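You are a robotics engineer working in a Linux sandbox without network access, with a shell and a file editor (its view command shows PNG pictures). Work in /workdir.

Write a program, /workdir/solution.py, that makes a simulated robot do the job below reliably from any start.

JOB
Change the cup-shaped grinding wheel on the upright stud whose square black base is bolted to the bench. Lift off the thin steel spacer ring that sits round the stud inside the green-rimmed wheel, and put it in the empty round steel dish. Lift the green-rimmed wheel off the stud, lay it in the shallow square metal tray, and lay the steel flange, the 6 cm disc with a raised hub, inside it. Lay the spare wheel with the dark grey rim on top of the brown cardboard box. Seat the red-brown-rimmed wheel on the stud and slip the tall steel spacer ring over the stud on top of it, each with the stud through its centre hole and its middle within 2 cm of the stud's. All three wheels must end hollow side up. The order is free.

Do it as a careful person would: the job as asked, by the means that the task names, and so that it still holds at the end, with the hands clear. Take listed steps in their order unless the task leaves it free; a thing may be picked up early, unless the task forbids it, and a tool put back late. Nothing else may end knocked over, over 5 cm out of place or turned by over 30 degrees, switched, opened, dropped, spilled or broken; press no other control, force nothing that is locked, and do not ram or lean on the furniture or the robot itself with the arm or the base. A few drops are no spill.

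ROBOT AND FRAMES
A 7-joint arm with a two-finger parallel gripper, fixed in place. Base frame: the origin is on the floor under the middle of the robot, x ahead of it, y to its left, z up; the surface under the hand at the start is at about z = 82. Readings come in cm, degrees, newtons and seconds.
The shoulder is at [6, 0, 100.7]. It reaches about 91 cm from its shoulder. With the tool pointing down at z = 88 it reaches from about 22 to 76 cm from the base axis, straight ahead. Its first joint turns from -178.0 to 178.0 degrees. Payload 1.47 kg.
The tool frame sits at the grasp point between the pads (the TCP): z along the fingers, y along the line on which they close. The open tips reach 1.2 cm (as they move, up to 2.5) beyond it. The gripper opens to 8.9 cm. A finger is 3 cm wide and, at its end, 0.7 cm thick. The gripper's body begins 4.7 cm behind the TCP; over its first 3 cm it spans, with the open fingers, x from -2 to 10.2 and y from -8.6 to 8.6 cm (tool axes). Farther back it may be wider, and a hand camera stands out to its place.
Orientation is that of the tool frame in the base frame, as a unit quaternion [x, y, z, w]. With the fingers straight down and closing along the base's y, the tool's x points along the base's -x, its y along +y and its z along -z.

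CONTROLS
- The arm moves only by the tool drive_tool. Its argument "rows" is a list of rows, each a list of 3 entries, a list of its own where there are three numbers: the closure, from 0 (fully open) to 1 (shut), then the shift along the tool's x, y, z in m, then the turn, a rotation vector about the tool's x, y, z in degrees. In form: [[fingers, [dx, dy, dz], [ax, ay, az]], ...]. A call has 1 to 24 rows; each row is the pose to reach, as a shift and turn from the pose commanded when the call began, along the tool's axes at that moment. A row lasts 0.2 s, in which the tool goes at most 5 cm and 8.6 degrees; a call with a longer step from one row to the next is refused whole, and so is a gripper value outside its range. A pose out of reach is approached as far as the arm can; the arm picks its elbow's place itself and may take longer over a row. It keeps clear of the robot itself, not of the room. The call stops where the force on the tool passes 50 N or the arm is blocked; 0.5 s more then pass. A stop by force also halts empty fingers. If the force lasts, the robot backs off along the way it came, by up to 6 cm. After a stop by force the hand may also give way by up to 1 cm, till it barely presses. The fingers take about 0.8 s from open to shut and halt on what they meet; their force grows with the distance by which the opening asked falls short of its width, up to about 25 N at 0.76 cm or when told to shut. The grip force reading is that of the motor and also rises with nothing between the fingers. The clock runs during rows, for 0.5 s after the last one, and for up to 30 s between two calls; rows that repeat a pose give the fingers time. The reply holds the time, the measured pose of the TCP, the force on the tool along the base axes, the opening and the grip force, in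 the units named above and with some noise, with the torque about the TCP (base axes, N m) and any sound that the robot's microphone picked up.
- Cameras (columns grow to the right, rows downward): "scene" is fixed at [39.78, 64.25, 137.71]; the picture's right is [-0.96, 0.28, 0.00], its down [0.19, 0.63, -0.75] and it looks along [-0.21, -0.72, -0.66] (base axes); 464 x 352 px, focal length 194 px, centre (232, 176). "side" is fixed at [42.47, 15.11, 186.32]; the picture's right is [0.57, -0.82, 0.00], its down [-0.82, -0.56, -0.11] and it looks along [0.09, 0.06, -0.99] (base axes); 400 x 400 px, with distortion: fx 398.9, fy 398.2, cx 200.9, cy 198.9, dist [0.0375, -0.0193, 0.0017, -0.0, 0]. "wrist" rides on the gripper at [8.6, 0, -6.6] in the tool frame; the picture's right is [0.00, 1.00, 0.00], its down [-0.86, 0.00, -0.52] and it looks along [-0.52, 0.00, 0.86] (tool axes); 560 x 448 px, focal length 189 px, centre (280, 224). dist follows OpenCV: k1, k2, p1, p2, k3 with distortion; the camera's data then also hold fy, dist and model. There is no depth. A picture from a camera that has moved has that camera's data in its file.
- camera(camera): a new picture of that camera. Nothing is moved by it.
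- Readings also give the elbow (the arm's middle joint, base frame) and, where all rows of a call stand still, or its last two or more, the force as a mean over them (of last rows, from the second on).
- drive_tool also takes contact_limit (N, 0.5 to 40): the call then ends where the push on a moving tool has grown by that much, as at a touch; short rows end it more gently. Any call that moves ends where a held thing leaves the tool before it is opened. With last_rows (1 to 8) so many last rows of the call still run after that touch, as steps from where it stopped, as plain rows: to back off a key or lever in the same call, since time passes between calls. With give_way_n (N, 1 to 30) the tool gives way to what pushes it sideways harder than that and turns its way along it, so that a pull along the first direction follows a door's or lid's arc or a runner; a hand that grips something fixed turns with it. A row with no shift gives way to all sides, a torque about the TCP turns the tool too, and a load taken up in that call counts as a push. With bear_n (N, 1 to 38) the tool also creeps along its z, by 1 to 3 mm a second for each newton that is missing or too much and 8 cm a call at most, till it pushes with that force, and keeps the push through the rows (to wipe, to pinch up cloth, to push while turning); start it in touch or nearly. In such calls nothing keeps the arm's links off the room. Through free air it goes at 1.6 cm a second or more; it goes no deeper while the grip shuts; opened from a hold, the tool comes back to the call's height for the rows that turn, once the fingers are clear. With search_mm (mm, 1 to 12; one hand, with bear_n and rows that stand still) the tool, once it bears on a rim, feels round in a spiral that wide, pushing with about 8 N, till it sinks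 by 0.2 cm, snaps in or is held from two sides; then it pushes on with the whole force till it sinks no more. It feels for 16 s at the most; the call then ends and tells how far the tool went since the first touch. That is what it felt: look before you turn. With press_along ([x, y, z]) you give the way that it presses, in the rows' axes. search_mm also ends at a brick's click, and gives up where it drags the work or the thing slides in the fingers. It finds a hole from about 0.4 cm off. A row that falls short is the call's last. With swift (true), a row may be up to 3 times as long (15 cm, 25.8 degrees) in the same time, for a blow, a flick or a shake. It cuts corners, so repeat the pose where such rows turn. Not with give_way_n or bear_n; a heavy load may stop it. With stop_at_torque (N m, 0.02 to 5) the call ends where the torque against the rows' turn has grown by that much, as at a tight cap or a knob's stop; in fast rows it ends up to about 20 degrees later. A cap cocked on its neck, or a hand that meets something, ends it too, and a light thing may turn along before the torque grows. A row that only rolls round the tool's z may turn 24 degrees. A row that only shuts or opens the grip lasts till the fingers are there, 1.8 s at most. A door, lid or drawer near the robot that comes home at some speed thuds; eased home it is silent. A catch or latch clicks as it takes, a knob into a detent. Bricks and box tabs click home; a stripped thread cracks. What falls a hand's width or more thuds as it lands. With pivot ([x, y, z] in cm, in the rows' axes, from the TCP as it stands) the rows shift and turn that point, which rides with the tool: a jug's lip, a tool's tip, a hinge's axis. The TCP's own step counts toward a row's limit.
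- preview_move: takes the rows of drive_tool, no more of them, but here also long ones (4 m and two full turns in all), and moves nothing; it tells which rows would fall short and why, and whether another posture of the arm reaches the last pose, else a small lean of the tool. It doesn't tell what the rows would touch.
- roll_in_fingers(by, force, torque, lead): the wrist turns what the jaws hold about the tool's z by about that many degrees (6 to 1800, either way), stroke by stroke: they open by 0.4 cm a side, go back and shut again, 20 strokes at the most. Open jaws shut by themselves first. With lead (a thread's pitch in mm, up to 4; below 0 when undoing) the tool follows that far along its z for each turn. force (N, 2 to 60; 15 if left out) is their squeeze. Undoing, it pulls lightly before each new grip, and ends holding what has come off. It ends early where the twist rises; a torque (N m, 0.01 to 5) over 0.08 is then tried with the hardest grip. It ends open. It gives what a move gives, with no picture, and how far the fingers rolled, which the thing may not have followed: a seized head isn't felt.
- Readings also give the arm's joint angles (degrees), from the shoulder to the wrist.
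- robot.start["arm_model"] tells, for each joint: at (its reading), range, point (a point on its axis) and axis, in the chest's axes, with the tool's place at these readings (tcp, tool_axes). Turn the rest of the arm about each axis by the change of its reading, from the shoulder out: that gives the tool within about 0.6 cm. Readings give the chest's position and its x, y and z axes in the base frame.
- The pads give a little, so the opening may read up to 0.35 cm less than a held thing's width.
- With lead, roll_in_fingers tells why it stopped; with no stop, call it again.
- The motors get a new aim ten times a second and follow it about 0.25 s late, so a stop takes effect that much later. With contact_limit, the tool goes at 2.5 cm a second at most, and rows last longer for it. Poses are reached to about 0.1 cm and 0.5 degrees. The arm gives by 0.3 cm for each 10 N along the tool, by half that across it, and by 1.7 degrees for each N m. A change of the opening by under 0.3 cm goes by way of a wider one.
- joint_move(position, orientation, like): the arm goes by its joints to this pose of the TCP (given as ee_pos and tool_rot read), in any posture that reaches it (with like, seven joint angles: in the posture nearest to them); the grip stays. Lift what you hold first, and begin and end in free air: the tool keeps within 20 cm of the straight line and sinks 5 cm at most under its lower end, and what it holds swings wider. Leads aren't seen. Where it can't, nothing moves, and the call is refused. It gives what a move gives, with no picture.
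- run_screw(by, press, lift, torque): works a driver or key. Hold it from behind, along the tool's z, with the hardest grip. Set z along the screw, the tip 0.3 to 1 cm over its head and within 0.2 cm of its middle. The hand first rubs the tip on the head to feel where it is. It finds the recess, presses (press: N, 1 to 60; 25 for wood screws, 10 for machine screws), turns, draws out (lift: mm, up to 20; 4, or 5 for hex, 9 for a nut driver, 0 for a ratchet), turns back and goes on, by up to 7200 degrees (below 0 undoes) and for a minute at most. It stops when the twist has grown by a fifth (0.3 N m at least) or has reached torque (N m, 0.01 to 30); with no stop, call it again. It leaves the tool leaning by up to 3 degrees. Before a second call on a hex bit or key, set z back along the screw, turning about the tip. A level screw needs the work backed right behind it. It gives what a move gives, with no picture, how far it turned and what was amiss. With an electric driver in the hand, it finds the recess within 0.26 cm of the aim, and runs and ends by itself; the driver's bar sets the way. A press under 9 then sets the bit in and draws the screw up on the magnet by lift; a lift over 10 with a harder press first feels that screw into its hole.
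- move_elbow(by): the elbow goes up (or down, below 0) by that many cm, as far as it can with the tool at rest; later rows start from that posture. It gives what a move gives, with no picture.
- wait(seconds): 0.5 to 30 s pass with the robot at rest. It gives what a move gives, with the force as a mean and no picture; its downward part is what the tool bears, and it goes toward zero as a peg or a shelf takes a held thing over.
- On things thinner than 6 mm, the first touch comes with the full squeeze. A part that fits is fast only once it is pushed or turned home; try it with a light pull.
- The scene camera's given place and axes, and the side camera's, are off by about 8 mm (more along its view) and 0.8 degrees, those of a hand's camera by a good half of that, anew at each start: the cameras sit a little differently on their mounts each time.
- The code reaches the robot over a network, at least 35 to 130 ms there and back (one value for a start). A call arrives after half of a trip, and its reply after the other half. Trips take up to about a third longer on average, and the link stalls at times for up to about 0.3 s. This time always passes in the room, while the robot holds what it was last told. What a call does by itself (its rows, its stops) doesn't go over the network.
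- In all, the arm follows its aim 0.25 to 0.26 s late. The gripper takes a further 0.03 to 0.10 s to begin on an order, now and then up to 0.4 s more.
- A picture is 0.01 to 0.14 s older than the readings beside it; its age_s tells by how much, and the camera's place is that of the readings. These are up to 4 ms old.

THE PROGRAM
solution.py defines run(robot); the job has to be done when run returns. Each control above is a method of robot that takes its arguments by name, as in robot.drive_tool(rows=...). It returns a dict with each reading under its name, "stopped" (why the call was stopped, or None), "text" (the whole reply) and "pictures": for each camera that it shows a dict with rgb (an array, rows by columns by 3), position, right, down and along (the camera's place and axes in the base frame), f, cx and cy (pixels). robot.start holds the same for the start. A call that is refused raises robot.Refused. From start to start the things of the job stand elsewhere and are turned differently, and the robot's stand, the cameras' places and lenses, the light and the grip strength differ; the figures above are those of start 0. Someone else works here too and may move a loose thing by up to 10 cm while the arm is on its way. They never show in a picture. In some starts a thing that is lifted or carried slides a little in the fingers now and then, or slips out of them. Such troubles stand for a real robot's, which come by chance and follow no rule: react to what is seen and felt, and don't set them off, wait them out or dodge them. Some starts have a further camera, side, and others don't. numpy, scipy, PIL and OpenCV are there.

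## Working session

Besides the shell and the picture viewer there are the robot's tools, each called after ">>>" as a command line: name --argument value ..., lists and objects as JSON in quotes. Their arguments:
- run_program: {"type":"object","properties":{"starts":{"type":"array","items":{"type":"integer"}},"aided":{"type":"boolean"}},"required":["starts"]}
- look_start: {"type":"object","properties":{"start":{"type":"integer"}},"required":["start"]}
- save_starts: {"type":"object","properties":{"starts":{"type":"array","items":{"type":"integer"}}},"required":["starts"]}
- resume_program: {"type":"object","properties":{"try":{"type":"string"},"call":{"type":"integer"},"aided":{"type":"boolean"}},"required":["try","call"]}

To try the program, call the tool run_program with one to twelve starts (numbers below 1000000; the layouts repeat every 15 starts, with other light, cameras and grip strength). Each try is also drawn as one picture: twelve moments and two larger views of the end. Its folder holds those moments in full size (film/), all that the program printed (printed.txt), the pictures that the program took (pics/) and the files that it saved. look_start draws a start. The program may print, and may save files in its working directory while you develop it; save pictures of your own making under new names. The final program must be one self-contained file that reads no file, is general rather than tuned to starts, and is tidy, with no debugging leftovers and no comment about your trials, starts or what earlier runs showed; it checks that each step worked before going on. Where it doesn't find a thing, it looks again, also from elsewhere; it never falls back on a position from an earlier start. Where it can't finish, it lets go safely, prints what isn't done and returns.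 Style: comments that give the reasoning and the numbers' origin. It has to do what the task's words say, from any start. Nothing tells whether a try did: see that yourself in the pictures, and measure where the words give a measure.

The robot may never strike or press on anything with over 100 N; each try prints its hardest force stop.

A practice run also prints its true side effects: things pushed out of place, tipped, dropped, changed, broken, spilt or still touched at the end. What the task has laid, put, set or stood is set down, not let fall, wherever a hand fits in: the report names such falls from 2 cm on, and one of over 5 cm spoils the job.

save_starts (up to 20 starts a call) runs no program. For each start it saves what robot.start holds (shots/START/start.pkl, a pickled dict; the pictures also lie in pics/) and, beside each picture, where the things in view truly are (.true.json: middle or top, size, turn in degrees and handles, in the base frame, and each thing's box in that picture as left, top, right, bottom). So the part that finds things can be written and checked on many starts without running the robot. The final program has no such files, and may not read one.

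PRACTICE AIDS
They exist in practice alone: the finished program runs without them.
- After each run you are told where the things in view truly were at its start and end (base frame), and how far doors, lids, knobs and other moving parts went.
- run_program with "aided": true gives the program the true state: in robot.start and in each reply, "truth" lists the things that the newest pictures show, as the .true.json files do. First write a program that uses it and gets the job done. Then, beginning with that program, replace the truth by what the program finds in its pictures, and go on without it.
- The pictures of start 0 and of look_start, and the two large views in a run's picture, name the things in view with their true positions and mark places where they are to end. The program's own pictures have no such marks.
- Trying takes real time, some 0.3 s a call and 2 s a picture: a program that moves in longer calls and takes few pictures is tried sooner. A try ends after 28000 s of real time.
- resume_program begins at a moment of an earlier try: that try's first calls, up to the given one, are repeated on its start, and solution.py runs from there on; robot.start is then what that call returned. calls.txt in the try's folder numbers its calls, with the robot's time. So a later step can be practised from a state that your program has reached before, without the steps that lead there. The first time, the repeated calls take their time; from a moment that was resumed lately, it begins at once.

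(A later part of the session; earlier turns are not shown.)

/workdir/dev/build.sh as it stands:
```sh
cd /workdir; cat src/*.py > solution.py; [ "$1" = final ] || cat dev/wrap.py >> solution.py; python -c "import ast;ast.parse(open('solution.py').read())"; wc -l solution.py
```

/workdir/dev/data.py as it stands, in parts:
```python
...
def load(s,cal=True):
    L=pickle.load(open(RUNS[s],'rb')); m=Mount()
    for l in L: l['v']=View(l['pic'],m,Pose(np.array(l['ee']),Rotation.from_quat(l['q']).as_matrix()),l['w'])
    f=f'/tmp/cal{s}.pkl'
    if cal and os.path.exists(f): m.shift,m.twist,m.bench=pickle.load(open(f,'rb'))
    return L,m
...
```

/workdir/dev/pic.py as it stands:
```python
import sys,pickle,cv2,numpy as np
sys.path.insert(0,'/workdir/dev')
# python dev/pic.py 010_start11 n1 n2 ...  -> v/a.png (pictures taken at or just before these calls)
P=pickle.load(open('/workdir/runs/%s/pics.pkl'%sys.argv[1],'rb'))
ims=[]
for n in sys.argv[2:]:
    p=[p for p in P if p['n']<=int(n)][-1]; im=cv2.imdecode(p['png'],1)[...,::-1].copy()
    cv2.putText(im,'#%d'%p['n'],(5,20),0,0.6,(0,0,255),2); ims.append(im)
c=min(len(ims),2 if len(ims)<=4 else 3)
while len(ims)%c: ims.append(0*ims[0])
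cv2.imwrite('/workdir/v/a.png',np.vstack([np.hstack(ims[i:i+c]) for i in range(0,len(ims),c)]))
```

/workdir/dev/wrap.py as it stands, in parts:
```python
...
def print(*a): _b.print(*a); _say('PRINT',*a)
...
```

```bash
cd /workdir && python - <<'EOF'
import pickle
P=pickle.load(open('runs/023_start3/pics.pkl','rb'))
last=None
for p in P:
    w=[t['centre'] for t in p['truth'] if t['name']=='cup wheel' and t['centre'][1]<-3]
    if w and w!=last: print(p['n'],w,p['ee']); last=w
EOF
grep -v "dev \[" runs/023_start3/log.txt | sed -n '/#59 /,/#77 /p' | cut -c1-200; grep -rh "dragged" runs/*/ --include=*.txt --include=*.json -l | head
```

```text
4 [[52.6, -12.0, 83.6]] [22.53, 28.59, 114.34]
174 [[60.0, -8.7, 83.6]] [31.47, 6.74, 94.23]
235 [[60.0, -8.9, 83.6]] [52.74, 0.0, 98.02]
  #59 pic 14
< check tall ring True 0.64 [38.55 24.46 82.  ] err [ 0.15 -0.14 -0.  ] tilt 0 cpu 0.1
  #60 drive 1  t 120.8 [38.68, 24.45, 87.62] F [-0.5, 0.1, 0.6] w 5.0 
  #61 drive 12 {'contact_limit': 3} t 123.8 [38.71, 24.4, 85.31] F [-0.3, -0.2, 0.0] w 5.0 
  #62 drive 1  t 125.5 [38.7, 24.4, 85.35] F [0.7, -0.4, 0.7] w 3.6 
  #63 drive 7 {'contact_limit': 20} t 127.4 [38.77, 24.47, 88.55] F [0.1, 0.3, -0.1] w 3.6 
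  #64 drive 4  t 129.1 [38.73, 24.42, 94.81] F [-0.3, 0.2, -0.9] w 3.6 
  #65 drive 12  t 132.1 [60.2, 0.05, 101.46] F [-0.4, -0.8, -0.4] w 3.6 
  #66 drive 18  t 136.3 [56.81, -1.17, 96.11] F [-0.6, -0.1, -1.0] w 3.6 
  #67 drive 22 {'contact_limit': 5} t 141.3 [56.85, -1.23, 85.44] F [0.8, 0.2, -0.9] w 3.6 
  #68 drive 15 {'contact_limit': 3} t 143.2 [56.94, -1.19, 84.5] F [0.7, -0.6, 0.3] w 3.6 stopped in row 7: the force on the tool changed by as much as was aske
  #69 drive 1  t 144.2 [56.83, -1.2, 84.5] F [-0.3, 0.5, 1.1] w 4.84 
  #70 drive 9  t 146.6 [53.56, -2.42, 86.37] F [-0.8, 1.1, 0.1] w 4.84 
  #71 drive 13  t 149.7 [53.47, -2.39, 98.29] F [0.8, 0.3, -0.6] w 4.84 
  #72 drive 10  t 152.5 [52.69, -0.04, 98.07] F [0.0, -0.3, 0.0] w 0.01 
  #73 wait 0 {'seconds': 0.6} t 153.7 [52.66, -0.02, 98.04] F [-0.5, -0.3, -0.1] w 0.01 
  #74 pic 15
STOOD err [ 1.2 -0.2 -0.7] tilt 90
> seek tall ring
> seek_nearby tall ring
  #75 drive 12  t 156.9 [52.81, 12.42, 94.35] F [0.4, -0.3, -0.8] w 0.01 
  #76 wait 0 {'seconds': 0.6} t 158.1 [52.8, 12.46, 94.35] F [-0.7, -1.2, -0.4] w 0.01 
  #77 pic 16
```

```bash
cd /workdir && python dev/pic.py 023_start3 141 147 152 155 164 167; grep -v "dev \[" runs/023_start3/log.txt | sed -n '/#135 /,/#174 /p' | grep -c .
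```

```text
55
```

View /workdir/v/a.png

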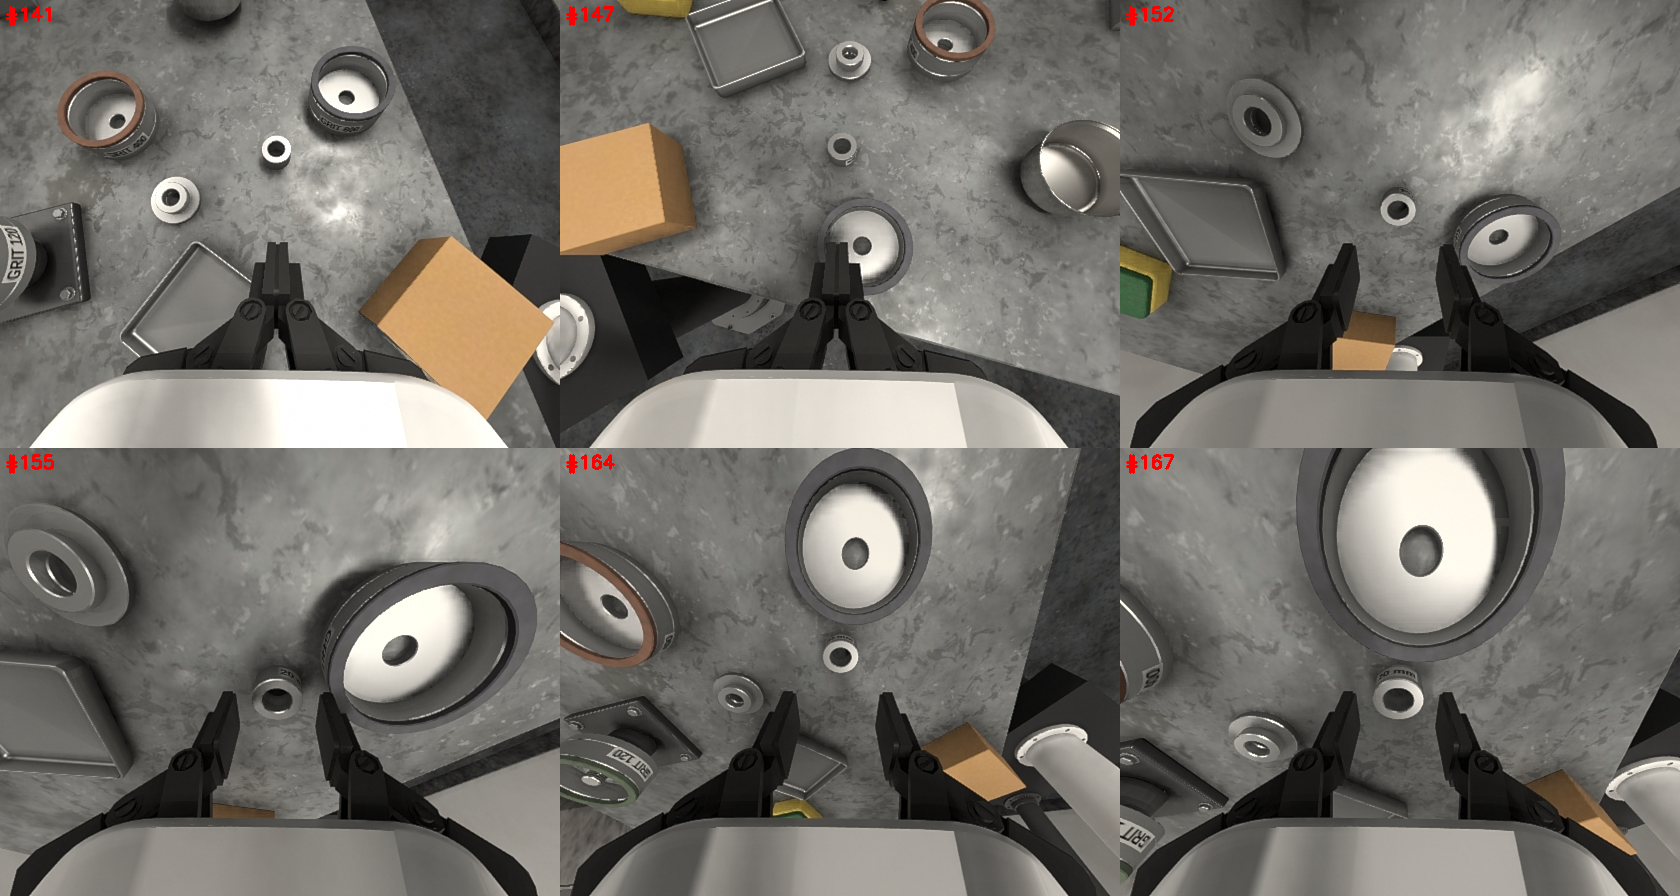

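```bash
cd /workdir && sh dev/build.sh
```

```text
1411 solution.py
```

>>> run_program --starts '[23,24,25,26,27,28,29,30]' --aided true

```text
start 23: the program ran to its end; ended at 371 s after 236 calls; force stops 0; side effects: none; picture: runs/024_start23/film.png
truly, at the start (base frame, cm): spacer ring middle [71.0, 25.0, 87.3], turned -90.0 degrees; steel parts dish middle [27.7, -1.6, 84.1], turned 170.0 degrees; cup wheel middle [71.0, 25.0, 87.6], turned -90.0 degrees; weighing tray middle [53.3, 29.8, 82.9], turned 66.0 degrees; wheel flange middle [52.8, 9.2, 82.8], turned 110.0 degrees; cup wheel middle [24.1, 14.3, 83.6], turned 86.0 degrees; wheel box middle [35.3, 31.4, 84.2], turned 48.0 degrees; cup wheel middle [51.2, -2.3, 83.6], turned -174.0 degrees; mounting stud seat top [71.0, 25.0, 86.0], turned -90.0 degrees; spacer ring middle [49.7, 17.2, 83.0], turned 94.0 degrees; felt dauber middle [35.0, 63.0, 86.2], turned -90.0 degrees; degreaser bottle trigger middle [35.0, 75.9, 100.0], turned to -0.0 degrees (shut 0.0, open 20.0)
truly, at the end (base frame, cm): spacer ring middle [27.8, -1.7, 83.8], turned -25.0 degrees; steel parts dish middle [27.7, -1.6, 84.1], turned 170.0 degrees; cup wheel middle [53.4, 29.6, 84.0], turned -124.0 degrees; weighing tray middle [53.3, 29.8, 82.9], turned 66.0 degrees; wheel flange middle [53.5, 29.6, 84.1], turned 131.0 degrees; cup wheel middle [35.4, 31.3, 88.1], turned 78.0 degrees; wheel box middle [35.3, 31.4, 84.2], turned 47.0 degrees; cup wheel middle [71.0, 25.0, 87.6], turned -119.0 degrees; mounting stud seat top [71.0, 25.0, 86.0], turned -90.0 degrees; spacer ring middle [71.0, 25.0, 87.9], turned 94.0 degrees; sponge middle [51.2, 52.0, 83.6]; felt dauber middle [35.0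, 63.0, 86.2], turned -90.0 degrees
truly, parts that move: degreaser bottle trigger turns from 0 (shut) to 20 (open) degrees: -0 at the start, -0 to -0 on the way, -0 at the end; left bench drawer slides from 0 (shut) to 360 (open) mm: 0 at the start, 0 to 0 on the way, 0 at the end; near grinder main switch turns from 0 (shut) to 90 (open) degrees: 0 at the start, 0 to 0 on the way, 0 at the end; near grinder lamp switch turns from 0 (shut) to 60 (open) degrees: 0 at the start, 0 to 0 on the way, 0 at the end; near grinder emergency stop slides from 0 (shut) to 7 (open) mm: 0 at the start, 0 to 0 on the way, 0 at the end
All six parts were seen in their places.

start 24: the program ran to its end; ended at 457 s after 279 calls; force stops 0; side effects: none; picture: runs/024_start24/film.png
truly, at the start (base frame, cm): spacer ring middle [76.0, 0.0, 87.3], turned -90.0 degrees; steel parts dish middle [43.9, -26.0, 84.1], turned 103.0 degrees; cup wheel middle [76.0, 0.0, 87.6], turned -90.0 degrees; weighing tray middle [68.3, 13.7, 82.9], turned 4.0 degrees; wheel flange middle [61.3, -3.1, 82.8], turned 1.0 degrees; cup wheel middle [46.9, 1.7, 83.6], turned 145.0 degrees; wheel box middle [40.4, 18.6, 84.2], turned -17.0 degrees; cup wheel middle [64.9, -31.2, 83.6], turned 105.0 degrees; mounting stud seat top [76.0, 0.0, 86.0], turned -90.0 degrees; spacer ring middle [84.7, 13.4, 83.0], turned -126.0 degrees
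truly, at the end (base frame, cm): spacer ring middle [43.6, -26.0, 83.8], turned -124.0 degrees; steel parts dish middle [43.9, -26.0, 84.1], turned 103.0 degrees; cup wheel middle [68.4, 13.4, 84.0], turned -78.0 degrees; weighing tray middle [68.3, 13.7, 82.9], turned 4.0 degrees; wheel flange middle [68.4, 13.3, 84.1], turned 17.0 degrees; cup wheel middle [40.4, 18.6, 88.1], turned 172.0 degrees; wheel box middle [40.4, 18.6, 84.2], turned -17.0 degrees; cup wheel middle [76.0, 0.0, 87.6], turned 146.0 degrees; mounting stud seat top [76.0, 0.0, 86.0], turned -90.0 degrees; spacer ring middle [76.0, 0.0, 87.9], turned 179.0 degrees; felt dauber middle [40.0, 38.0, 86.2], turned -90.0 degrees; left bench drawer middle [42.3, 6.0, 70.9], slid to 0.0 (shut 0.0, open 36.0); degreaser bottle middle [40.0, 47.8, 93.2], turned -90.0 degrees; degreaser bottle trigger middle [40.0, 50.9, 100.0], turned to -0.0 degrees (shut 0.0, open 20.0); sponge middle [64.5, 27.0, 83.6]
truly, parts that move: degreaser bottle trigger turns from 0 (shut) to 20 (open) degrees: -0 at the start, -0 to -0 on the way, -0 at the end; near grinder main switch turns from 0 (shut) to 90 (open) degrees: 0 at the start, 0 to 0 on the way, 0 at the end; left bench drawer slides from 0 (shut) to 360 (open) mm: 0 at the start, 0 to 0 on the way, 0 at the end; near grinder start button slides from 0 (shut) to 4 (open) mm: -0 at the start, -0 to -0 on the way, -0 at the end; near grinder stop button slides from 0 (shut) to 4 (open) mm: -0 at the start, -0 to -0 on the way, -0 at the end
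tall ring: it isn't to be seen where it was
tall ring: the fingers can't get down beside it
tall ring: the fingers can't get down beside it
All six parts were seen in their places.

start 25: the program ran to its end; ended at 379 s after 229 calls; force stops 0; side effects: none; picture: runs/024_start25/film.png
truly, at the start (base frame, cm): spacer ring middle [71.0, 25.0, 87.3], turned -90.0 degrees; steel parts dish middle [45.0, -0.8, 84.1], turned 180.0 degrees; cup wheel middle [71.0, 25.0, 87.6], turned -90.0 degrees; weighing tray middle [58.8, 39.0, 82.9], turned -90.0 degrees; wheel flange middle [26.2, 20.8, 82.8], turned 106.0 degrees; cup wheel middle [25.7, 41.6, 83.6], turned 21.0 degrees; wheel box middle [43.5, 49.9, 84.2], turned -25.0 degrees; cup wheel middle [60.0, -10.1, 83.6], turned 15.0 degrees; mounting stud seat top [71.0, 25.0, 86.0], turned -90.0 degrees; spacer ring middle [47.1, 29.8, 83.0], turned -99.0 degrees; degreaser bottle trigger middle [35.0, 75.9, 100.0], turned to -0.0 degrees (shut 0.0, open 20.0); felt dauber middle [35.0, 63.0, 86.2], turned -90.0 degrees
truly, at the end (base frame, cm): spacer ring middle [44.9, -0.7, 83.8], turned -112.0 degrees; steel parts dish middle [45.0, -0.8, 84.1], turned 180.0 degrees; cup wheel middle [59.1, 38.8, 84.0], turned -91.0 degrees; weighing tray middle [58.8, 39.0, 82.9], turned -90.0 degrees; wheel flange middle [59.1, 38.9, 84.1], turned 97.0 degrees; cup wheel middle [43.5, 49.9, 88.1], turned 12.0 degrees; wheel box middle [43.5, 49.9, 84.2], turned -25.0 degrees; cup wheel middle [71.0, 25.0, 87.6], turned 76.0 degrees; mounting stud seat top [71.0, 25.0, 86.0], turned -90.0 degrees; spacer ring middle [71.0, 25.0, 87.9], turned -114.0 degrees; felt dauber middle [35.0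, 63.0, 86.2], turned -90.0 degrees; sponge middle [57.3, 52.0, 83.6]; degreaser bottle middle [35.0, 72.8, 93.2], turned -90.0 degrees; left bench drawer middle [37.3, 31.0, 70.9], slid to 0.0 (shut 0.0, open 36.0); oil pad tin middle [71.8, 52.0, 83.5], turned -90.0 degrees; measuring jug middle [71.8, 68.0, 89.2], turned 110.0 degrees
truly, parts that move: degreaser bottle trigger turns from 0 (shut) to 20 (open) degrees: -0 at the start, -0 to -0 on the way, -0 at the end; left bench drawer slides from 0 (shut) to 360 (open) mm: 0 at the start, 0 to 0 on the way, 0 at the end; near grinder main switch turns from 0 (shut) to 90 (open) degrees: 0 at the start, 0 to 0 on the way, 0 at the end; near grinder start button slides from 0 (shut) to 4 (open) mm: -0 at the start, -0 to -0 on the way, -0 at the end; near grinder stop button slides from 0 (shut) to 4 (open) mm: -0 at the start, -0 to -0 on the way, -0 at the end; near grinder lamp switch turns from 0 (shut) to 60 (open) degrees: 0 at the start, 0 to 0 on the way, 0 at the end
All six parts were seen in their places.

start 26: the program ran to its end; ended at 697 s after 431 calls; force stops 0; side effects: none; picture: runs/024_start26/film.png
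truly, at the start (base frame, cm): spacer ring middle [71.0, 25.0, 87.3], turned -90.0 degrees; steel parts dish middle [52.0, -8.5, 84.1], turned 168.0 degrees; cup wheel middle [71.0, 25.0, 87.6], turned -90.0 degrees; weighing tray middle [51.0, 32.0, 82.9], turned 174.0 degrees; wheel flange middle [42.1, 11.5, 82.8], turned -150.0 degrees; cup wheel middle [26.3, 16.9, 83.6], turned -81.0 degrees; wheel box middle [27.4, 36.5, 84.2], turned 82.0 degrees; cup wheel middle [61.2, 10.6, 83.6], turned 25.0 degrees; mounting stud seat top [71.0, 25.0, 86.0], turned -90.0 degrees; spacer ring middle [76.5, 15.3, 83.0], turned -87.0 degrees; sponge middle [53.5, 47.2, 83.6]; left bench drawer middle [37.3, 31.0, 70.9], slid to 0.0 (shut 0.0, open 36.0); oil pad tin middle [68.0, 47.2, 83.5], turned -90.0 degrees; felt dauber middle [35.0, 63.0, 86.2], turned -90.0 degrees
truly, at the end (base frame, cm): spacer ring middle [52.0, -8.4, 83.8], turned -116.0 degrees; steel parts dish middle [52.0, -8.5, 84.1], turned 168.0 degrees; cup wheel middle [51.6, 32.2, 84.0], turned -48.0 degrees; weighing tray middle [51.7, 31.9, 82.9], turned 179.0 degrees; wheel flange middle [51.7, 32.1, 84.1], turned -133.0 degrees; cup wheel middle [27.5, 36.5, 88.1], turned -64.0 degrees; wheel box middle [27.4, 36.5, 84.2], turned 82.0 degrees; cup wheel middle [71.0, 25.0, 87.6], turned 20.0 degrees; mounting stud seat top [71.0, 25.0, 86.0], turned -90.0 degrees; spacer ring middle [71.0, 25.0, 87.9], turned 71.0 degrees; left bench drawer middle [37.3, 31.0, 70.9], slid to 0.0 (shut 0.0, open 36.0); felt dauber middle [35.0, 63.0, 86.2], turned -90.0 degrees; sponge middle [53.5, 47.2, 83.6]; degreaser bottle middle [35.0, 72.8, 93.2], turned -90.0 degrees
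truly, parts that move: left bench drawer slides from 0 (shut) to 360 (open) mm: 0 at the start, 0 to 0 on the way, 0 at the end; near grinder main switch turns from 0 (shut) to 90 (open) degrees: 0 at the start, 0 to 0 on the way, 0 at the end; near grinder start button slides from 0 (shut) to 4 (open) mm: -0 at the start, -0 to -0 on the way, -0 at the end; near grinder stop button slides from 0 (shut) to 4 (open) mm: -0 at the start, -0 to -0 on the way, -0 at the end; near grinder emergency stop slides from 0 (shut) to 7 (open) mm: 0 at the start, 0 to 0 on the way, 0 at the end; near grinder lamp switch turns from 0 (shut) to 60 (open) degrees: 0 at the start, 0 to 0 on the way, 0 at the end
thin ring: it slipped out of the fingers
thin ring: it slipped out of the fingers
thin ring: the fingers didn't close on it
thin ring: the fingers can't get down beside it
thin ring: it slipped out of the fingers
thin ring: the fingers didn't close on it
flange: it slipped out of the fingers
tall ring: it slipped out of the fingers
tall ring: the fingers can't get down beside it
All six parts were seen in their places.

start 27: the program ran to its end; ended at 412 s after 269 calls; force stops 0; side effects: none; picture: runs/024_start27/film.png
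truly, at the start (base frame, cm): spacer ring middle [71.0, 25.0, 87.3], turned -90.0 degrees; steel parts dish middle [28.2, 14.5, 84.1], turned 171.0 degrees; cup wheel middle [71.0, 25.0, 87.6], turned -90.0 degrees; weighing tray middle [62.1, 37.7, 82.9], turned 2.0 degrees; wheel flange middle [50.5, 21.6, 82.8], turned -162.0 degrees; cup wheel middle [24.2, 27.2, 83.6], turned -177.0 degrees; wheel box middle [31.1, 46.3, 84.2], turned -118.0 degrees; cup wheel middle [42.6, -4.1, 83.6], turned -94.0 degrees; mounting stud seat top [71.0, 25.0, 86.0], turned -90.0 degrees; spacer ring middle [59.4, 20.6, 83.0], turned 21.0 degrees; degreaser bottle trigger middle [35.0, 75.9, 100.0], turned to -0.0 degrees (shut 0.0, open 20.0); felt dauber middle [35.0, 63.0, 86.2], turned -90.0 degrees; degreaser bottle middle [35.0, 72.8, 93.2], turned -90.0 degrees
truly, at the end (base frame, cm): spacer ring middle [28.2, 14.5, 83.8], turned -63.0 degrees; steel parts dish middle [28.2, 14.5, 84.1], turned 170.0 degrees; cup wheel middle [55.5, 38.2, 84.0], turned -104.0 degrees; weighing tray middle [55.4, 38.5, 82.9], turned 2.0 degrees; wheel flange middle [55.6, 38.3, 84.1], turned -151.0 degrees; cup wheel middle [31.2, 46.3, 88.1], turned -174.0 degrees; wheel box middle [31.1, 46.3, 84.2], turned -118.0 degrees; cup wheel middle [71.0, 25.0, 87.6], turned -37.0 degrees; mounting stud seat top [71.0, 25.0, 86.0], turned -90.0 degrees; spacer ring middle [71.0, 25.0, 87.9], turned 21.0 degrees; felt dauber middle [35.0, 63.0, 86.2], turned -90.0 degrees; sponge middle [48.6, 52.0, 83.6]; left bench drawer middle [37.3, 31.0, 70.9], slid to 0.0 (shut 0.0, open 36.0); degreaser bottle middle [35.0, 72.8, 93.2], turned -90.0 degrees; oil pad tin middle [63.1, 52.0,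 83.5], turned -90.0 degrees
truly, parts that move: degreaser bottle trigger turns from 0 (shut) to 20 (open) degrees: -0 at the start, -0 to -0 on the way, -0 at the end; left bench drawer slides from 0 (shut) to 360 (open) mm: 0 at the start, 0 to 0 on the way, 0 at the end; near grinder main switch turns from 0 (shut) to 90 (open) degrees: 0 at the start, 0 to 0 on the way, 0 at the end; near grinder start button slides from 0 (shut) to 4 (open) mm: -0 at the start, -0 to -0 on the way, -0 at the end; near grinder stop button slides from 0 (shut) to 4 (open) mm: -0 at the start, -0 to -0 on the way, -0 at the end
All six parts were seen in their places.

start 28: the program ran to its end; ended at 412 s after 254 calls; force stops 0; side effects: none; picture: runs/024_start28/film.png
truly, at the start (base frame, cm): spacer ring middle [71.0, 25.0, 87.3], turned -90.0 degrees; steel parts dish middle [30.0, -6.1, 84.1], turned -19.0 degrees; cup wheel middle [71.0, 25.0, 87.6], turned -90.0 degrees; weighing tray middle [51.5, 36.6, 82.9], turned -77.0 degrees; wheel flange middle [57.8, 18.9, 82.8], turned -174.0 degrees; cup wheel middle [29.5, 10.9, 83.6], turned -48.0 degrees; wheel box middle [27.8, 48.5, 84.2], turned 24.0 degrees; cup wheel middle [52.4, -3.6, 83.6], turned -121.0 degrees; mounting stud seat top [71.0, 25.0, 86.0], turned -90.0 degrees; spacer ring middle [47.2, 9.0, 83.0], turned -49.0 degrees; knurled flange nut middle [65.6, -1.0, 84.4], turned -90.0 degrees; setting block middle [60.6, -18.0, 83.2], turned -86.0 degrees; wire brush middle [57.6, -32.0, 84.0], turned -15.0 degrees
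truly, at the end (base frame, cm): spacer ring middle [30.0, -6.2, 83.8], turned -80.0 degrees; steel parts dish middle [30.0, -6.1, 84.1], turned -19.0 degrees; cup wheel middle [51.7, 36.5, 84.0], turned -104.0 degrees; weighing tray middle [51.5, 36.6, 82.9], turned -77.0 degrees; wheel flange middle [51.6, 36.6, 84.1], turned -167.0 degrees; cup wheel middle [28.0, 48.6, 88.1], turned -24.0 degrees; wheel box middle [27.8, 48.5, 84.2], turned 24.0 degrees; cup wheel middle [71.0, 25.0, 87.6], turned -65.0 degrees; mounting stud seat top [71.0, 25.0, 86.0], turned -90.0 degrees; spacer ring middle [71.1, 25.0, 87.9], turned -26.0 degrees; felt dauber middle [35.0, 63.0, 86.2], turned -90.0 degrees; sponge middle [46.1, 52.0, 83.6]; degreaser bottle middle [35.0, 72.8, 93.2], turned -90.0 degrees; left bench drawer middle [37.3, 31.0, 70.9], slid to 0.0 (shut 0.0, open 36.0); oil pad tin middle [60.6, 52.0, 83.5], turned -90.0 degrees
truly, parts that move: near grinder main switch turns from 0 (shut) to 90 (open) degrees: 0 at the start, 0 to 0 on the way, 0 at the end; left bench drawer slides from 0 (shut) to 360 (open) mm: 0 at the start, 0 to 0 on the way, 0 at the end; near grinder emergency stop slides from 0 (shut) to 7 (open) mm: 0 at the start, 0 to 0 on the way, 0 at the end
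flange: it isn't to be seen where it was
All six parts were seen in their places.

start 29: the program ran to its end; ended at 389 s after 252 calls; force stops 0; side effects: none; picture: runs/024_start29/film.png
truly, at the start (base frame, cm): spacer ring middle [71.0, 25.0, 87.3], turned -90.0 degrees; steel parts dish middle [52.0, -13.6, 84.1], turned -16.0 degrees; cup wheel middle [71.0, 25.0, 87.6], turned -90.0 degrees; weighing tray middle [55.0, 34.7, 82.9], turned -90.0 degrees; wheel flange middle [35.6, 3.1, 82.8], turned 4.0 degrees; cup wheel middle [39.9, 20.1, 83.6], turned 34.0 degrees; wheel box middle [33.8, 35.9, 84.2], turned 113.0 degrees; cup wheel middle [47.3, 3.7, 83.6], turned 43.0 degrees; mounting stud seat top [71.0, 25.0, 86.0], turned -90.0 degrees; spacer ring middle [72.1, 4.1, 83.0], turned 120.0 degrees
truly, at the end (base frame, cm): spacer ring middle [51.9, -13.6, 83.8], turned -127.0 degrees; steel parts dish middle [52.0, -13.6, 84.1], turned -16.0 degrees; cup wheel middle [55.1, 34.7, 84.0], turned -103.0 degrees; weighing tray middle [55.0, 34.7, 82.9], turned -90.0 degrees; wheel flange middle [55.1, 34.6, 84.1], turned 33.0 degrees; cup wheel middle [33.8, 36.0, 88.1], turned 57.0 degrees; wheel box middle [33.8, 35.9, 84.2], turned 113.0 degrees; cup wheel middle [71.0, 25.0, 87.6], turned 90.0 degrees; mounting stud seat top [71.0, 25.0, 86.0], turned -90.0 degrees; spacer ring middle [71.0, 25.0, 87.9], turned 152.0 degrees; left bench drawer middle [37.3, 31.0, 70.9], slid to 0.0 (shut 0.0, open 36.0); sponge middle [53.5, 47.7, 83.6]; felt dauber middle [35.0, 63.0, 86.2], turned -90.0 degrees; degreaser bottle middle [35.0, 72.8, 93.2], turned -90.0 degrees
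truly, parts that move: left bench drawer slides from 0 (shut) to 360 (open) mm: 0 at the start, 0 to 0 on the way, 0 at the end; near grinder main switch turns from 0 (shut) to 90 (open) degrees: 0 at the start, 0 to 0 on the way, 0 at the end; near grinder start button slides from 0 (shut) to 4 (open) mm: -0 at the start, -0 to -0 on the way, -0 at the end; near grinder stop button slides from 0 (shut) to 4 (open) mm: -0 at the start, -0 to -0 on the way, -0 at the end; near grinder lamp switch turns from 0 (shut) to 60 (open) degrees: 0 at the start, 0 to 0 on the way, 0 at the end
All six parts were seen in their places.

start 30: the program ran to its end; ended at 421 s after 278 calls; force stops 0; side effects: none; picture: runs/024_start30/film.png
truly, at the start (base frame, cm): spacer ring middle [71.0, 25.0, 87.3], turned -90.0 degrees; steel parts dish middle [29.0, 8.4, 84.1], turned 153.0 degrees; cup wheel middle [71.0, 25.0, 87.6], turned -90.0 degrees; weighing tray middle [44.3, 36.7, 82.9], turned 171.0 degrees; wheel flange middle [35.6, 24.4, 82.8], turned 103.0 degrees; cup wheel middle [23.8, 25.0, 83.6], turned -90.0 degrees; wheel box middle [25.5, 40.3, 84.2], turned -108.0 degrees; cup wheel middle [47.7, 14.7, 83.6], turned -178.0 degrees; mounting stud seat top [71.0, 25.0, 86.0], turned -90.0 degrees; spacer ring middle [57.3, 41.8, 83.0], turned -57.0 degrees; knurled flange nut middle [63.8, -1.0, 84.4], turned -90.0 degrees; setting block middle [58.8, -18.0, 83.2], turned -86.0 degrees
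truly, at the end (base frame, cm): spacer ring middle [28.8, 8.4, 83.8], turned -90.0 degrees; steel parts dish middle [29.0, 8.4, 84.1], turned 153.0 degrees; cup wheel middle [44.0, 37.0, 84.0], turned -36.0 degrees; weighing tray middle [44.3, 36.7, 82.9], turned 171.0 degrees; wheel flange middle [44.1, 37.0, 84.1], turned 108.0 degrees; cup wheel middle [25.5, 40.3, 88.1], turned -80.0 degrees; wheel box middle [25.5, 40.3, 84.2], turned -108.0 degrees; cup wheel middle [71.0, 25.0, 87.6], turned 159.0 degrees; mounting stud seat top [71.0, 25.0, 86.0], turned -90.0 degrees; spacer ring middle [71.0, 25.0, 87.9], turned -45.0 degrees; sponge middle [44.3, 52.0, 83.6]; left bench drawer middle [37.3, 31.0, 70.9], slid to 0.0 (shut 0.0, open 36.0); felt dauber middle [35.0, 63.0, 86.2], turned -90.0 degrees; degreaser bottle middle [35.0, 72.8, 93.2], turned -90.0 degrees
truly, parts that move: near grinder main switch turns from 0 (shut) to 90 (open) degrees: 0 at the start, 0 to 0 on the way, 0 at the end; near grinder lamp switch turns from 0 (shut) to 60 (open) degrees: 0 at the start, 0 to 0 on the way, 0 at the end; left bench drawer slides from 0 (shut) to 360 (open) mm: 0 at the start, 0 to 0 on the way, 0 at the end; near grinder emergency stop slides from 0 (shut) to 7 (open) mm: 0 at the start, 0 to 0 on the way, 0 at the end
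red-brown-rimmed wheel: it slipped out of the fingers
All six parts were seen in their places.
```

```bash
cd /workdir && grep -v "dev \[\|wait 0\|   text" runs/024_start26/log.txt | sed -n '/> pick thin/,/> pick green/p' | cut -c1-215 | head -150
```

```text
> pick thin ring dish
< plan_hold thin ring dish tilt 4 side 0 turn 0 cpu 0.5
  #31 drive 12  t 83.0 [71.35, 25.1, 94.2] F [-0.2, -0.7, -0.1] w 4.58 
  #32 move_ 0 {'by': 30} t 84.1 [71.34, 25.05, 94.15] F [-0.3, 0.6, 0.4] w 4.58 
  #34 pic 9
< check thin ring True 0.55 [71.18 24.86 86.94] err [ 0.18 -0.14  0.04] tilt 0 cpu 0.1
  #35 drive 7 {'contact_limit': 5} t 87.5 [71.37, 24.96, 91.11] F [-0.5, -0.5, -0.2] w 4.58 
  #37 pic 10
< check thin ring True 0.57 [71.16 24.89 86.94] err [ 0.16 -0.11  0.04] tilt 0 cpu 0.1
  #38 drive 11 {'contact_limit': 3} t 91.9 [71.43, 24.93, 89.34] F [0.3, -0.6, 1.1] w 4.58 stopped in row 11: the force on the tool changed by as much as was ask
  #39 drive 1  t 92.7 [71.42, 24.92, 89.54] F [-0.6, -0.2, 0.4] w 4.58 
  #40 drive 1  t 93.8 [71.38, 25.06, 89.5] F [-0.7, 2.2, 1.4] w 3.54 
  #41 drive 7 {'contact_limit': 20} t 95.8 [71.39, 24.93, 92.82] F [0.7, -0.2, -0.8] w 3.54 
> put thin ring dish
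  #42 drive 1  t 96.8 [71.4, 24.97, 94.09] F [0.1, 0.3, 0.2] w 3.54 
  #43 drive 19  t 99.6 [51.73, 14.45, 94.17] F [-0.7, -0.6, 0.6] w 0.02 stopped in row 11: the held thing left the tool; the commanded pose is
PRINT thin ring: it slipped out of the fingers
> free_hand
> let_go
  #44 drive 1  t 100.6 [51.62, 14.69, 94.11] F [0.3, 0.2, -0.2] w 1.0 
  #45 drive 7 {'contact_limit': 20} t 102.6 [51.58, 14.72, 97.43] F [-0.3, -0.6, 0.3] w 1.0 
  #46 drive 1  t 103.5 [51.58, 14.72, 97.43] F [0.5, -0.3, -0.1] w 0.0 
> seek thin ring
> seek_nearby thin ring
  #47 drive 11  t 107.3 [40.96, 24.04, 94.27] F [-0.7, 0.1, 0.7] w 0.0 
  #49 pic 11
  #50 drive 12  t 111.9 [44.51, 12.26, 97.98] F [0.5, -1.0, 0.4] w 0.0 
  #52 pic 12
  #53 drive 12  t 116.4 [48.44, 0.44, 94.46] F [0.1, -0.1, 1.5] w 0.0 
  #55 pic 13
< choose thin ring True (array([59.17, 20.68, 82.04]), array([-0.,  0.,  0.]), 'err [-0.03 -0.02  0.04] tilt 0') | [(0.7, [59.2, 20.7, 82.0]), (0.7, [59.2, 20.7, 82.0]), (0.68, [59.2, 20.7, 81.9]), (0.68, [59.2, 20.
> pick thin ring dish
< plan_hold thin ring dish tilt 4 side 0 turn 0 cpu 0.5
  #56 drive 15  t 122.9 [47.99, 0.44, 117.12] F [-0.2, 0.0, 1.2] w 4.56 
  #57 joint 0 {'position': [47.99, 0.44, 117.12], 'orientation': [0.9999795006303535, 0.005999877003782122, 0.0009999795006303536, 0.001999959001260707], 'like': [0.6003624751459297, 0, 0, 120, 0, 60, 0]} t 124.3 [4
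  #58 drive 11  t 128.0 [59.56, 20.7, 94.15] F [0.4, 0.1, 0.0] w 4.56 
  #60 pic 14
< check thin ring True 0.85 [59.19 20.72 82.04] err [-0.01  0.02  0.04] tilt 0 cpu 0.1
  #61 drive 16 {'contact_limit': 5} t 133.2 [59.43, 20.78, 86.23] F [0.4, 0.0, 1.2] w 4.56 
  #63 pic 15
< check thin ring True 0.78 [59.28 20.75 82.04] err [0.08 0.05 0.04] tilt 0 cpu 0.1
  #64 drive 1  t 135.4 [59.54, 20.88, 86.17] F [-0.2, -0.5, -0.4] w 4.56 
  #65 drive 11 {'contact_limit': 3} t 138.3 [59.51, 20.84, 84.44] F [-0.7, -0.7, 0.4] w 4.56 stopped in row 11: the force on the tool changed by as much as was ask
  #66 drive 1  t 139.1 [59.49, 20.84, 84.63] F [0.2, 0.5, 0.5] w 4.56 
  #67 drive 1  t 140.3 [59.5, 20.85, 84.65] F [0.3, 1.0, 0.5] w 3.54 
  #68 drive 7 {'contact_limit': 20} t 143.1 [59.55, 20.86, 87.78] F [-0.6, 0.5, -0.2] w 3.54 
> put thin ring dish
  #69 drive 4  t 144.5 [59.46, 20.84, 94.08] F [-0.4, 0.5, 0.1] w 1.24 
PRINT thin ring: it slipped out of the fingers
> free_hand
> let_go
  #70 drive 1  t 145.5 [59.47, 20.84, 94.11] F [-0.4, 0.4, -0.2] w 2.12 
  #71 drive 7 {'contact_limit': 20} t 147.5 [59.51, 20.78, 97.46] F [-0.9, -0.1, 0.5] w 2.12 
  #72 drive 1  t 148.5 [59.51, 20.78, 97.46] F [0.2, 0.4, -0.6] w 0.01 
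> seek thin ring
> seek_nearby thin ring
  #73 drive 12  t 151.7 [48.04, 29.73, 94.36] F [-1.1, -0.9, 0.3] w 0.01 
  #75 pic 16
  #76 drive 12  t 156.3 [52.45, 18.13, 98.05] F [0.2, 0.1, -0.1] w 0.01 
  #78 pic 17
  #79 drive 12  t 160.8 [57.11, 6.48, 94.34] F [0.7, -0.2, 0.2] w 0.01 
  #81 pic 18
< choose thin ring True (array([54.6 , 28.34, 82.39]), array([-0.,  0.,  0.]), 'err [-0.   -0.06 -0.01] tilt 180') | [(0.75, [54.6, 28.3, 82.4]), (0.75, [54.6, 28.3, 82.4]), (0.75, [54.6, 28.3, 82.4]), (0.72, [54.6,
> pick thin ring dish
< plan_hold thin ring dish tilt 28 side 0 turn -60 cpu 0.6
  #82 drive 19  t 168.4 [54.22, 28.56, 94.34] F [0.1, 0.0, 0.1] w 4.54 
  #84 pic 19
< check thin ring True 0.59 [54.62 28.33 82.39] err [ 0.02 -0.07 -0.01] tilt 180 cpu 0.1
  #85 drive 15 {'contact_limit': 5} t 173.5 [54.2, 28.63, 86.89] F [-0.5, 0.0, 0.3] w 4.54 
  #87 pic 20
< check thin ring True 0.57 [54.64 28.35 82.39] err [ 0.04 -0.05 -0.01] tilt 180 cpu 0.1
  #88 drive 11 {'contact_limit': 3} t 177.4 [54.19, 28.77, 85.56] F [-0.9, 0.3, 0.7] w 4.54 stopped in row 9: the force on the tool changed by as much as was aske
  #89 drive 1  t 178.2 [54.11, 28.65, 85.78] F [-0.3, 0.1, 0.1] w 4.54 
  #90 drive 1  t 179.5 [54.16, 28.8, 86.03] F [-0.8, -0.2, 5.9] w 0.0 
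PRINT thin ring: the fingers didn't close on it
> free_hand
> let_go
  #91 drive 1  t 180.9 [54.12, 28.76, 86.1] F [-0.3, -0.6, 3.2] w 0.76 
  #92 drive 7 {'contact_limit': 20} t 183.0 [54.14, 28.64, 89.07] F [-0.7, -0.4, 0.1] w 0.78 
  #93 drive 1  t 183.9 [54.13, 28.63, 89.07] F [0.3, -0.5, -0.4] w 0.0 
> pick thin ring dish
< plan_hold thin ring dish tilt 32 side 0 turn 15 cpu 0.7
  #94 drive 3  t 185.8 [54.17, 28.66, 94.42] F [0.1, -1.2, -0.1] w 4.64 
  #95 drive 13  t 189.2 [54.18, 27.88, 94.25] F [0.2, 0.1, -0.3] w 4.63 
  #97 pic 21
< check thin ring True 0.57 [55.24 28.48 82.39] err [ 0.04 -0.02 -0.01] tilt 180 cpu 0.1
  #98 drive 15 {'contact_limit': 5} t 194.4 [54.85, 27.97, 86.81] F [-0.2, 1.1, -0.9] w 4.64 
  #100 pic 22
< check thin ring True 0.51 [55.28 28.48 82.39] err [ 0.08 -0.02 -0.01] tilt 180 cpu 0.1
  #101 drive 1  t 196.6 [54.84, 27.96, 86.8] F [0.0, -0.7, -0.2] w 4.64 
  #102 drive 11 {'contact_limit': 3} t 198.2 [54.84, 27.98, 86.52] F [-0.8, -1.1, 1.8] w 4.64 stopped in row 5: the force on the tool changed by as much as was aske
PRINT thin ring: the fingers can't get down beside it
> free_hand
> let_go
  #103 drive 1  t 199.4 [54.77, 27.98, 86.47] F [0.4, -0.3, -0.2] w 5.54 
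  #104 drive 7 {'contact_limit': 20} t 201.4 [54.75, 27.96, 89.87] F [0.1, 0.7, -0.1] w 5.54 
  #105 drive 1  t 202.8 [54.75, 27.98, 89.86] F [0.3, 0.4, -0.5] w 0.0 
> pick thin ring dish
< plan_hold thin ring dish tilt 4 side 0 turn 60 cpu 0.8
  #106 drive 3  t 204.7 [54.73, 28.04, 94.43] F [0.5, -0.9, 0.4] w 4.65 
  #107 drive 9  t 207.2 [55.38, 28.72, 93.96] F [0.1, 0.7, 0.1] w 4.65 
  #109 pic 23
< check thin ring True 0.62 [55.21 28.53 82.39] err [ 0.01  0.03 -0.01] tilt 180 cpu 0.1
  #110 drive 15 {'contact_limit': 5} t 212.2 [55.24, 28.76, 86.49] F [-0.5, -1.7, 0.2] w 4.59 
  #112 pic 24
< check thin ring True 0.58 [55.25 28.56 82.39] err [ 0.05  0.06 -0.01] tilt 180 cpu 0.1
  #113 drive 1  t 214.4 [55.21, 28.92, 86.52] F [0.1, 0.2, 0.0] w 4.59 
  #114 drive 1  t 215.2 [55.22, 28.75, 86.51] F [0.2, 0.2, -0.3] w 4.64 
  #115 drive 11 {'contact_limit': 3} t 218.2 [55.28, 28.82, 84.81] F [0.1, 0.3, -0.2] w 4.64 stopped in row 11: the force on the tool changed by as much as was ask
  #116 drive 1  t 219.0 [55.24, 28.79, 84.99] F [0.7, 0.5, 0.6] w 4.6 
  #117 drive 1  t 224.5 [55.3, 28.81, 85.06] F [0.1, -0.2, 2.9] w 3.76 
  #118 drive 7 {'contact_limit': 20} t 226.5 [55.23, 28.84, 88.26] F [-0.3, 0.7, -1.6] w 3.89 
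> put thin ring dish
  #119 drive 3  t 227.8 [55.19, 28.78, 94.25] F [-0.1, -0.8, -1.3] w 0.01 
PRINT thin ring: it slipped out of the fingers
> free_hand
> let_go
  #120 drive 1  t 228.8 [55.21, 28.8, 94.29] F [-0.5, -0.5, 0.5] w 1.01 
  #121 drive 7 {'contact_limit': 20} t 230.8 [55.2, 28.82, 97.51] F [-1.2, 0.0, -0.3] w 1.01 
  #122 drive 1  t 231.7 [55.2, 28.81, 97.5] F [0.2, 0.6, 0.8] w 0.02 
> seek thin ring
> seek_nearby thin ring
  #123 drive 21  t 236.9 [42.75, 35.7, 94.36] F [-0.9, 0.9, -0.1] w 0.02 
  #125 pic 25
  #126 drive 12  t 241.6 [48.91, 24.74, 98.35] F [-0.2, 0.0, 0.1] w 0.02 
  #128 pic 26
  #129 drive 12  t 246.1 [55.19, 14.21, 94.37] F [0.2, -0.1, 0.8] w 0.02 
  #131 pic 27
< choose thin ring True (array([56.56, 28.49, 83.17]), array([  0.1 , -27.95,   0.  ]), 'err [ 0.17 -0.01 -0.08] tilt 28') | [(0.63, [56.6, 28.5, 83.2]), (0.63, [56.6, 28.5, 83.2]), (0.63, [56.6, 28.5, 83.2]), (0.51
> pick thin ring dish
< plan_hold thin ring dish tilt 4 side 0 turn 19 cpu 0.3
  #132 drive 10  t 251.2 [54.79, 28.74, 94.44] F [-0.2, 0.4, 0.2] w 4.6 
  #134 pic 28
< check thin ring True 0.73 [56.57 28.49 83.18] err [ 0.18 -0.01 -0.07] tilt 28 cpu 0.1
  #135 drive 16 {'contact_limit': 5} t 256.4 [54.79, 28.71, 87.02] F [-0.8, -1.0, 0.0] w 4.6 
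  #137 pic 29
< check thin ring True 0.69 [56.53 28.5  83.16] err [ 0.14 -0.   -0.09] tilt 28 cpu 0.1
  #138 drive 1  t 258.6 [54.73, 28.65, 86.89] F [0.0, 1.0, -0.2] w 4.6 
  #139 drive 11 {'contact_limit': 3} t 260.9 [55.32, 28.68, 85.91] F [0.1, -0.1, -0.2] w 4.6 stopped in row 9: the force on the tool changed by as much as was aske
  #140 drive 1  t 261.6 [55.18, 28.73, 86.02] F [-0.4, -0.2, -0.7] w 4.6 
  #141 drive 1  t 263.0 [55.17, 28.66, 86.06] F [-0.4, -0.5, 1.3] w 0.01 
PRINT thin ring: the fingers didn't close on it
> free_hand
> let_go
  #142 drive 1  t 264.0 [55.19, 28.66, 86.07] F [-1.1, 0.6, 0.0] w 0.94 
  #143 drive 7 {'contact_limit': 20} t 266.0 [55.19, 28.62, 89.26] F [-0.4, 0.3, 0.0] w 0.97 
  #144 drive 1  t 267.0 [55.19, 28.63, 89.28] F [0.5, -0.5, -0.3] w 0.01 
> pick thin ring dish
< plan_hold thin ring dish tilt 16 side 0 turn 87 cpu 0.3
  #145 drive 3  t 268.5 [55.09, 28.63, 94.47] F [0.6, 0.6, -0.3] w 4.6 
```

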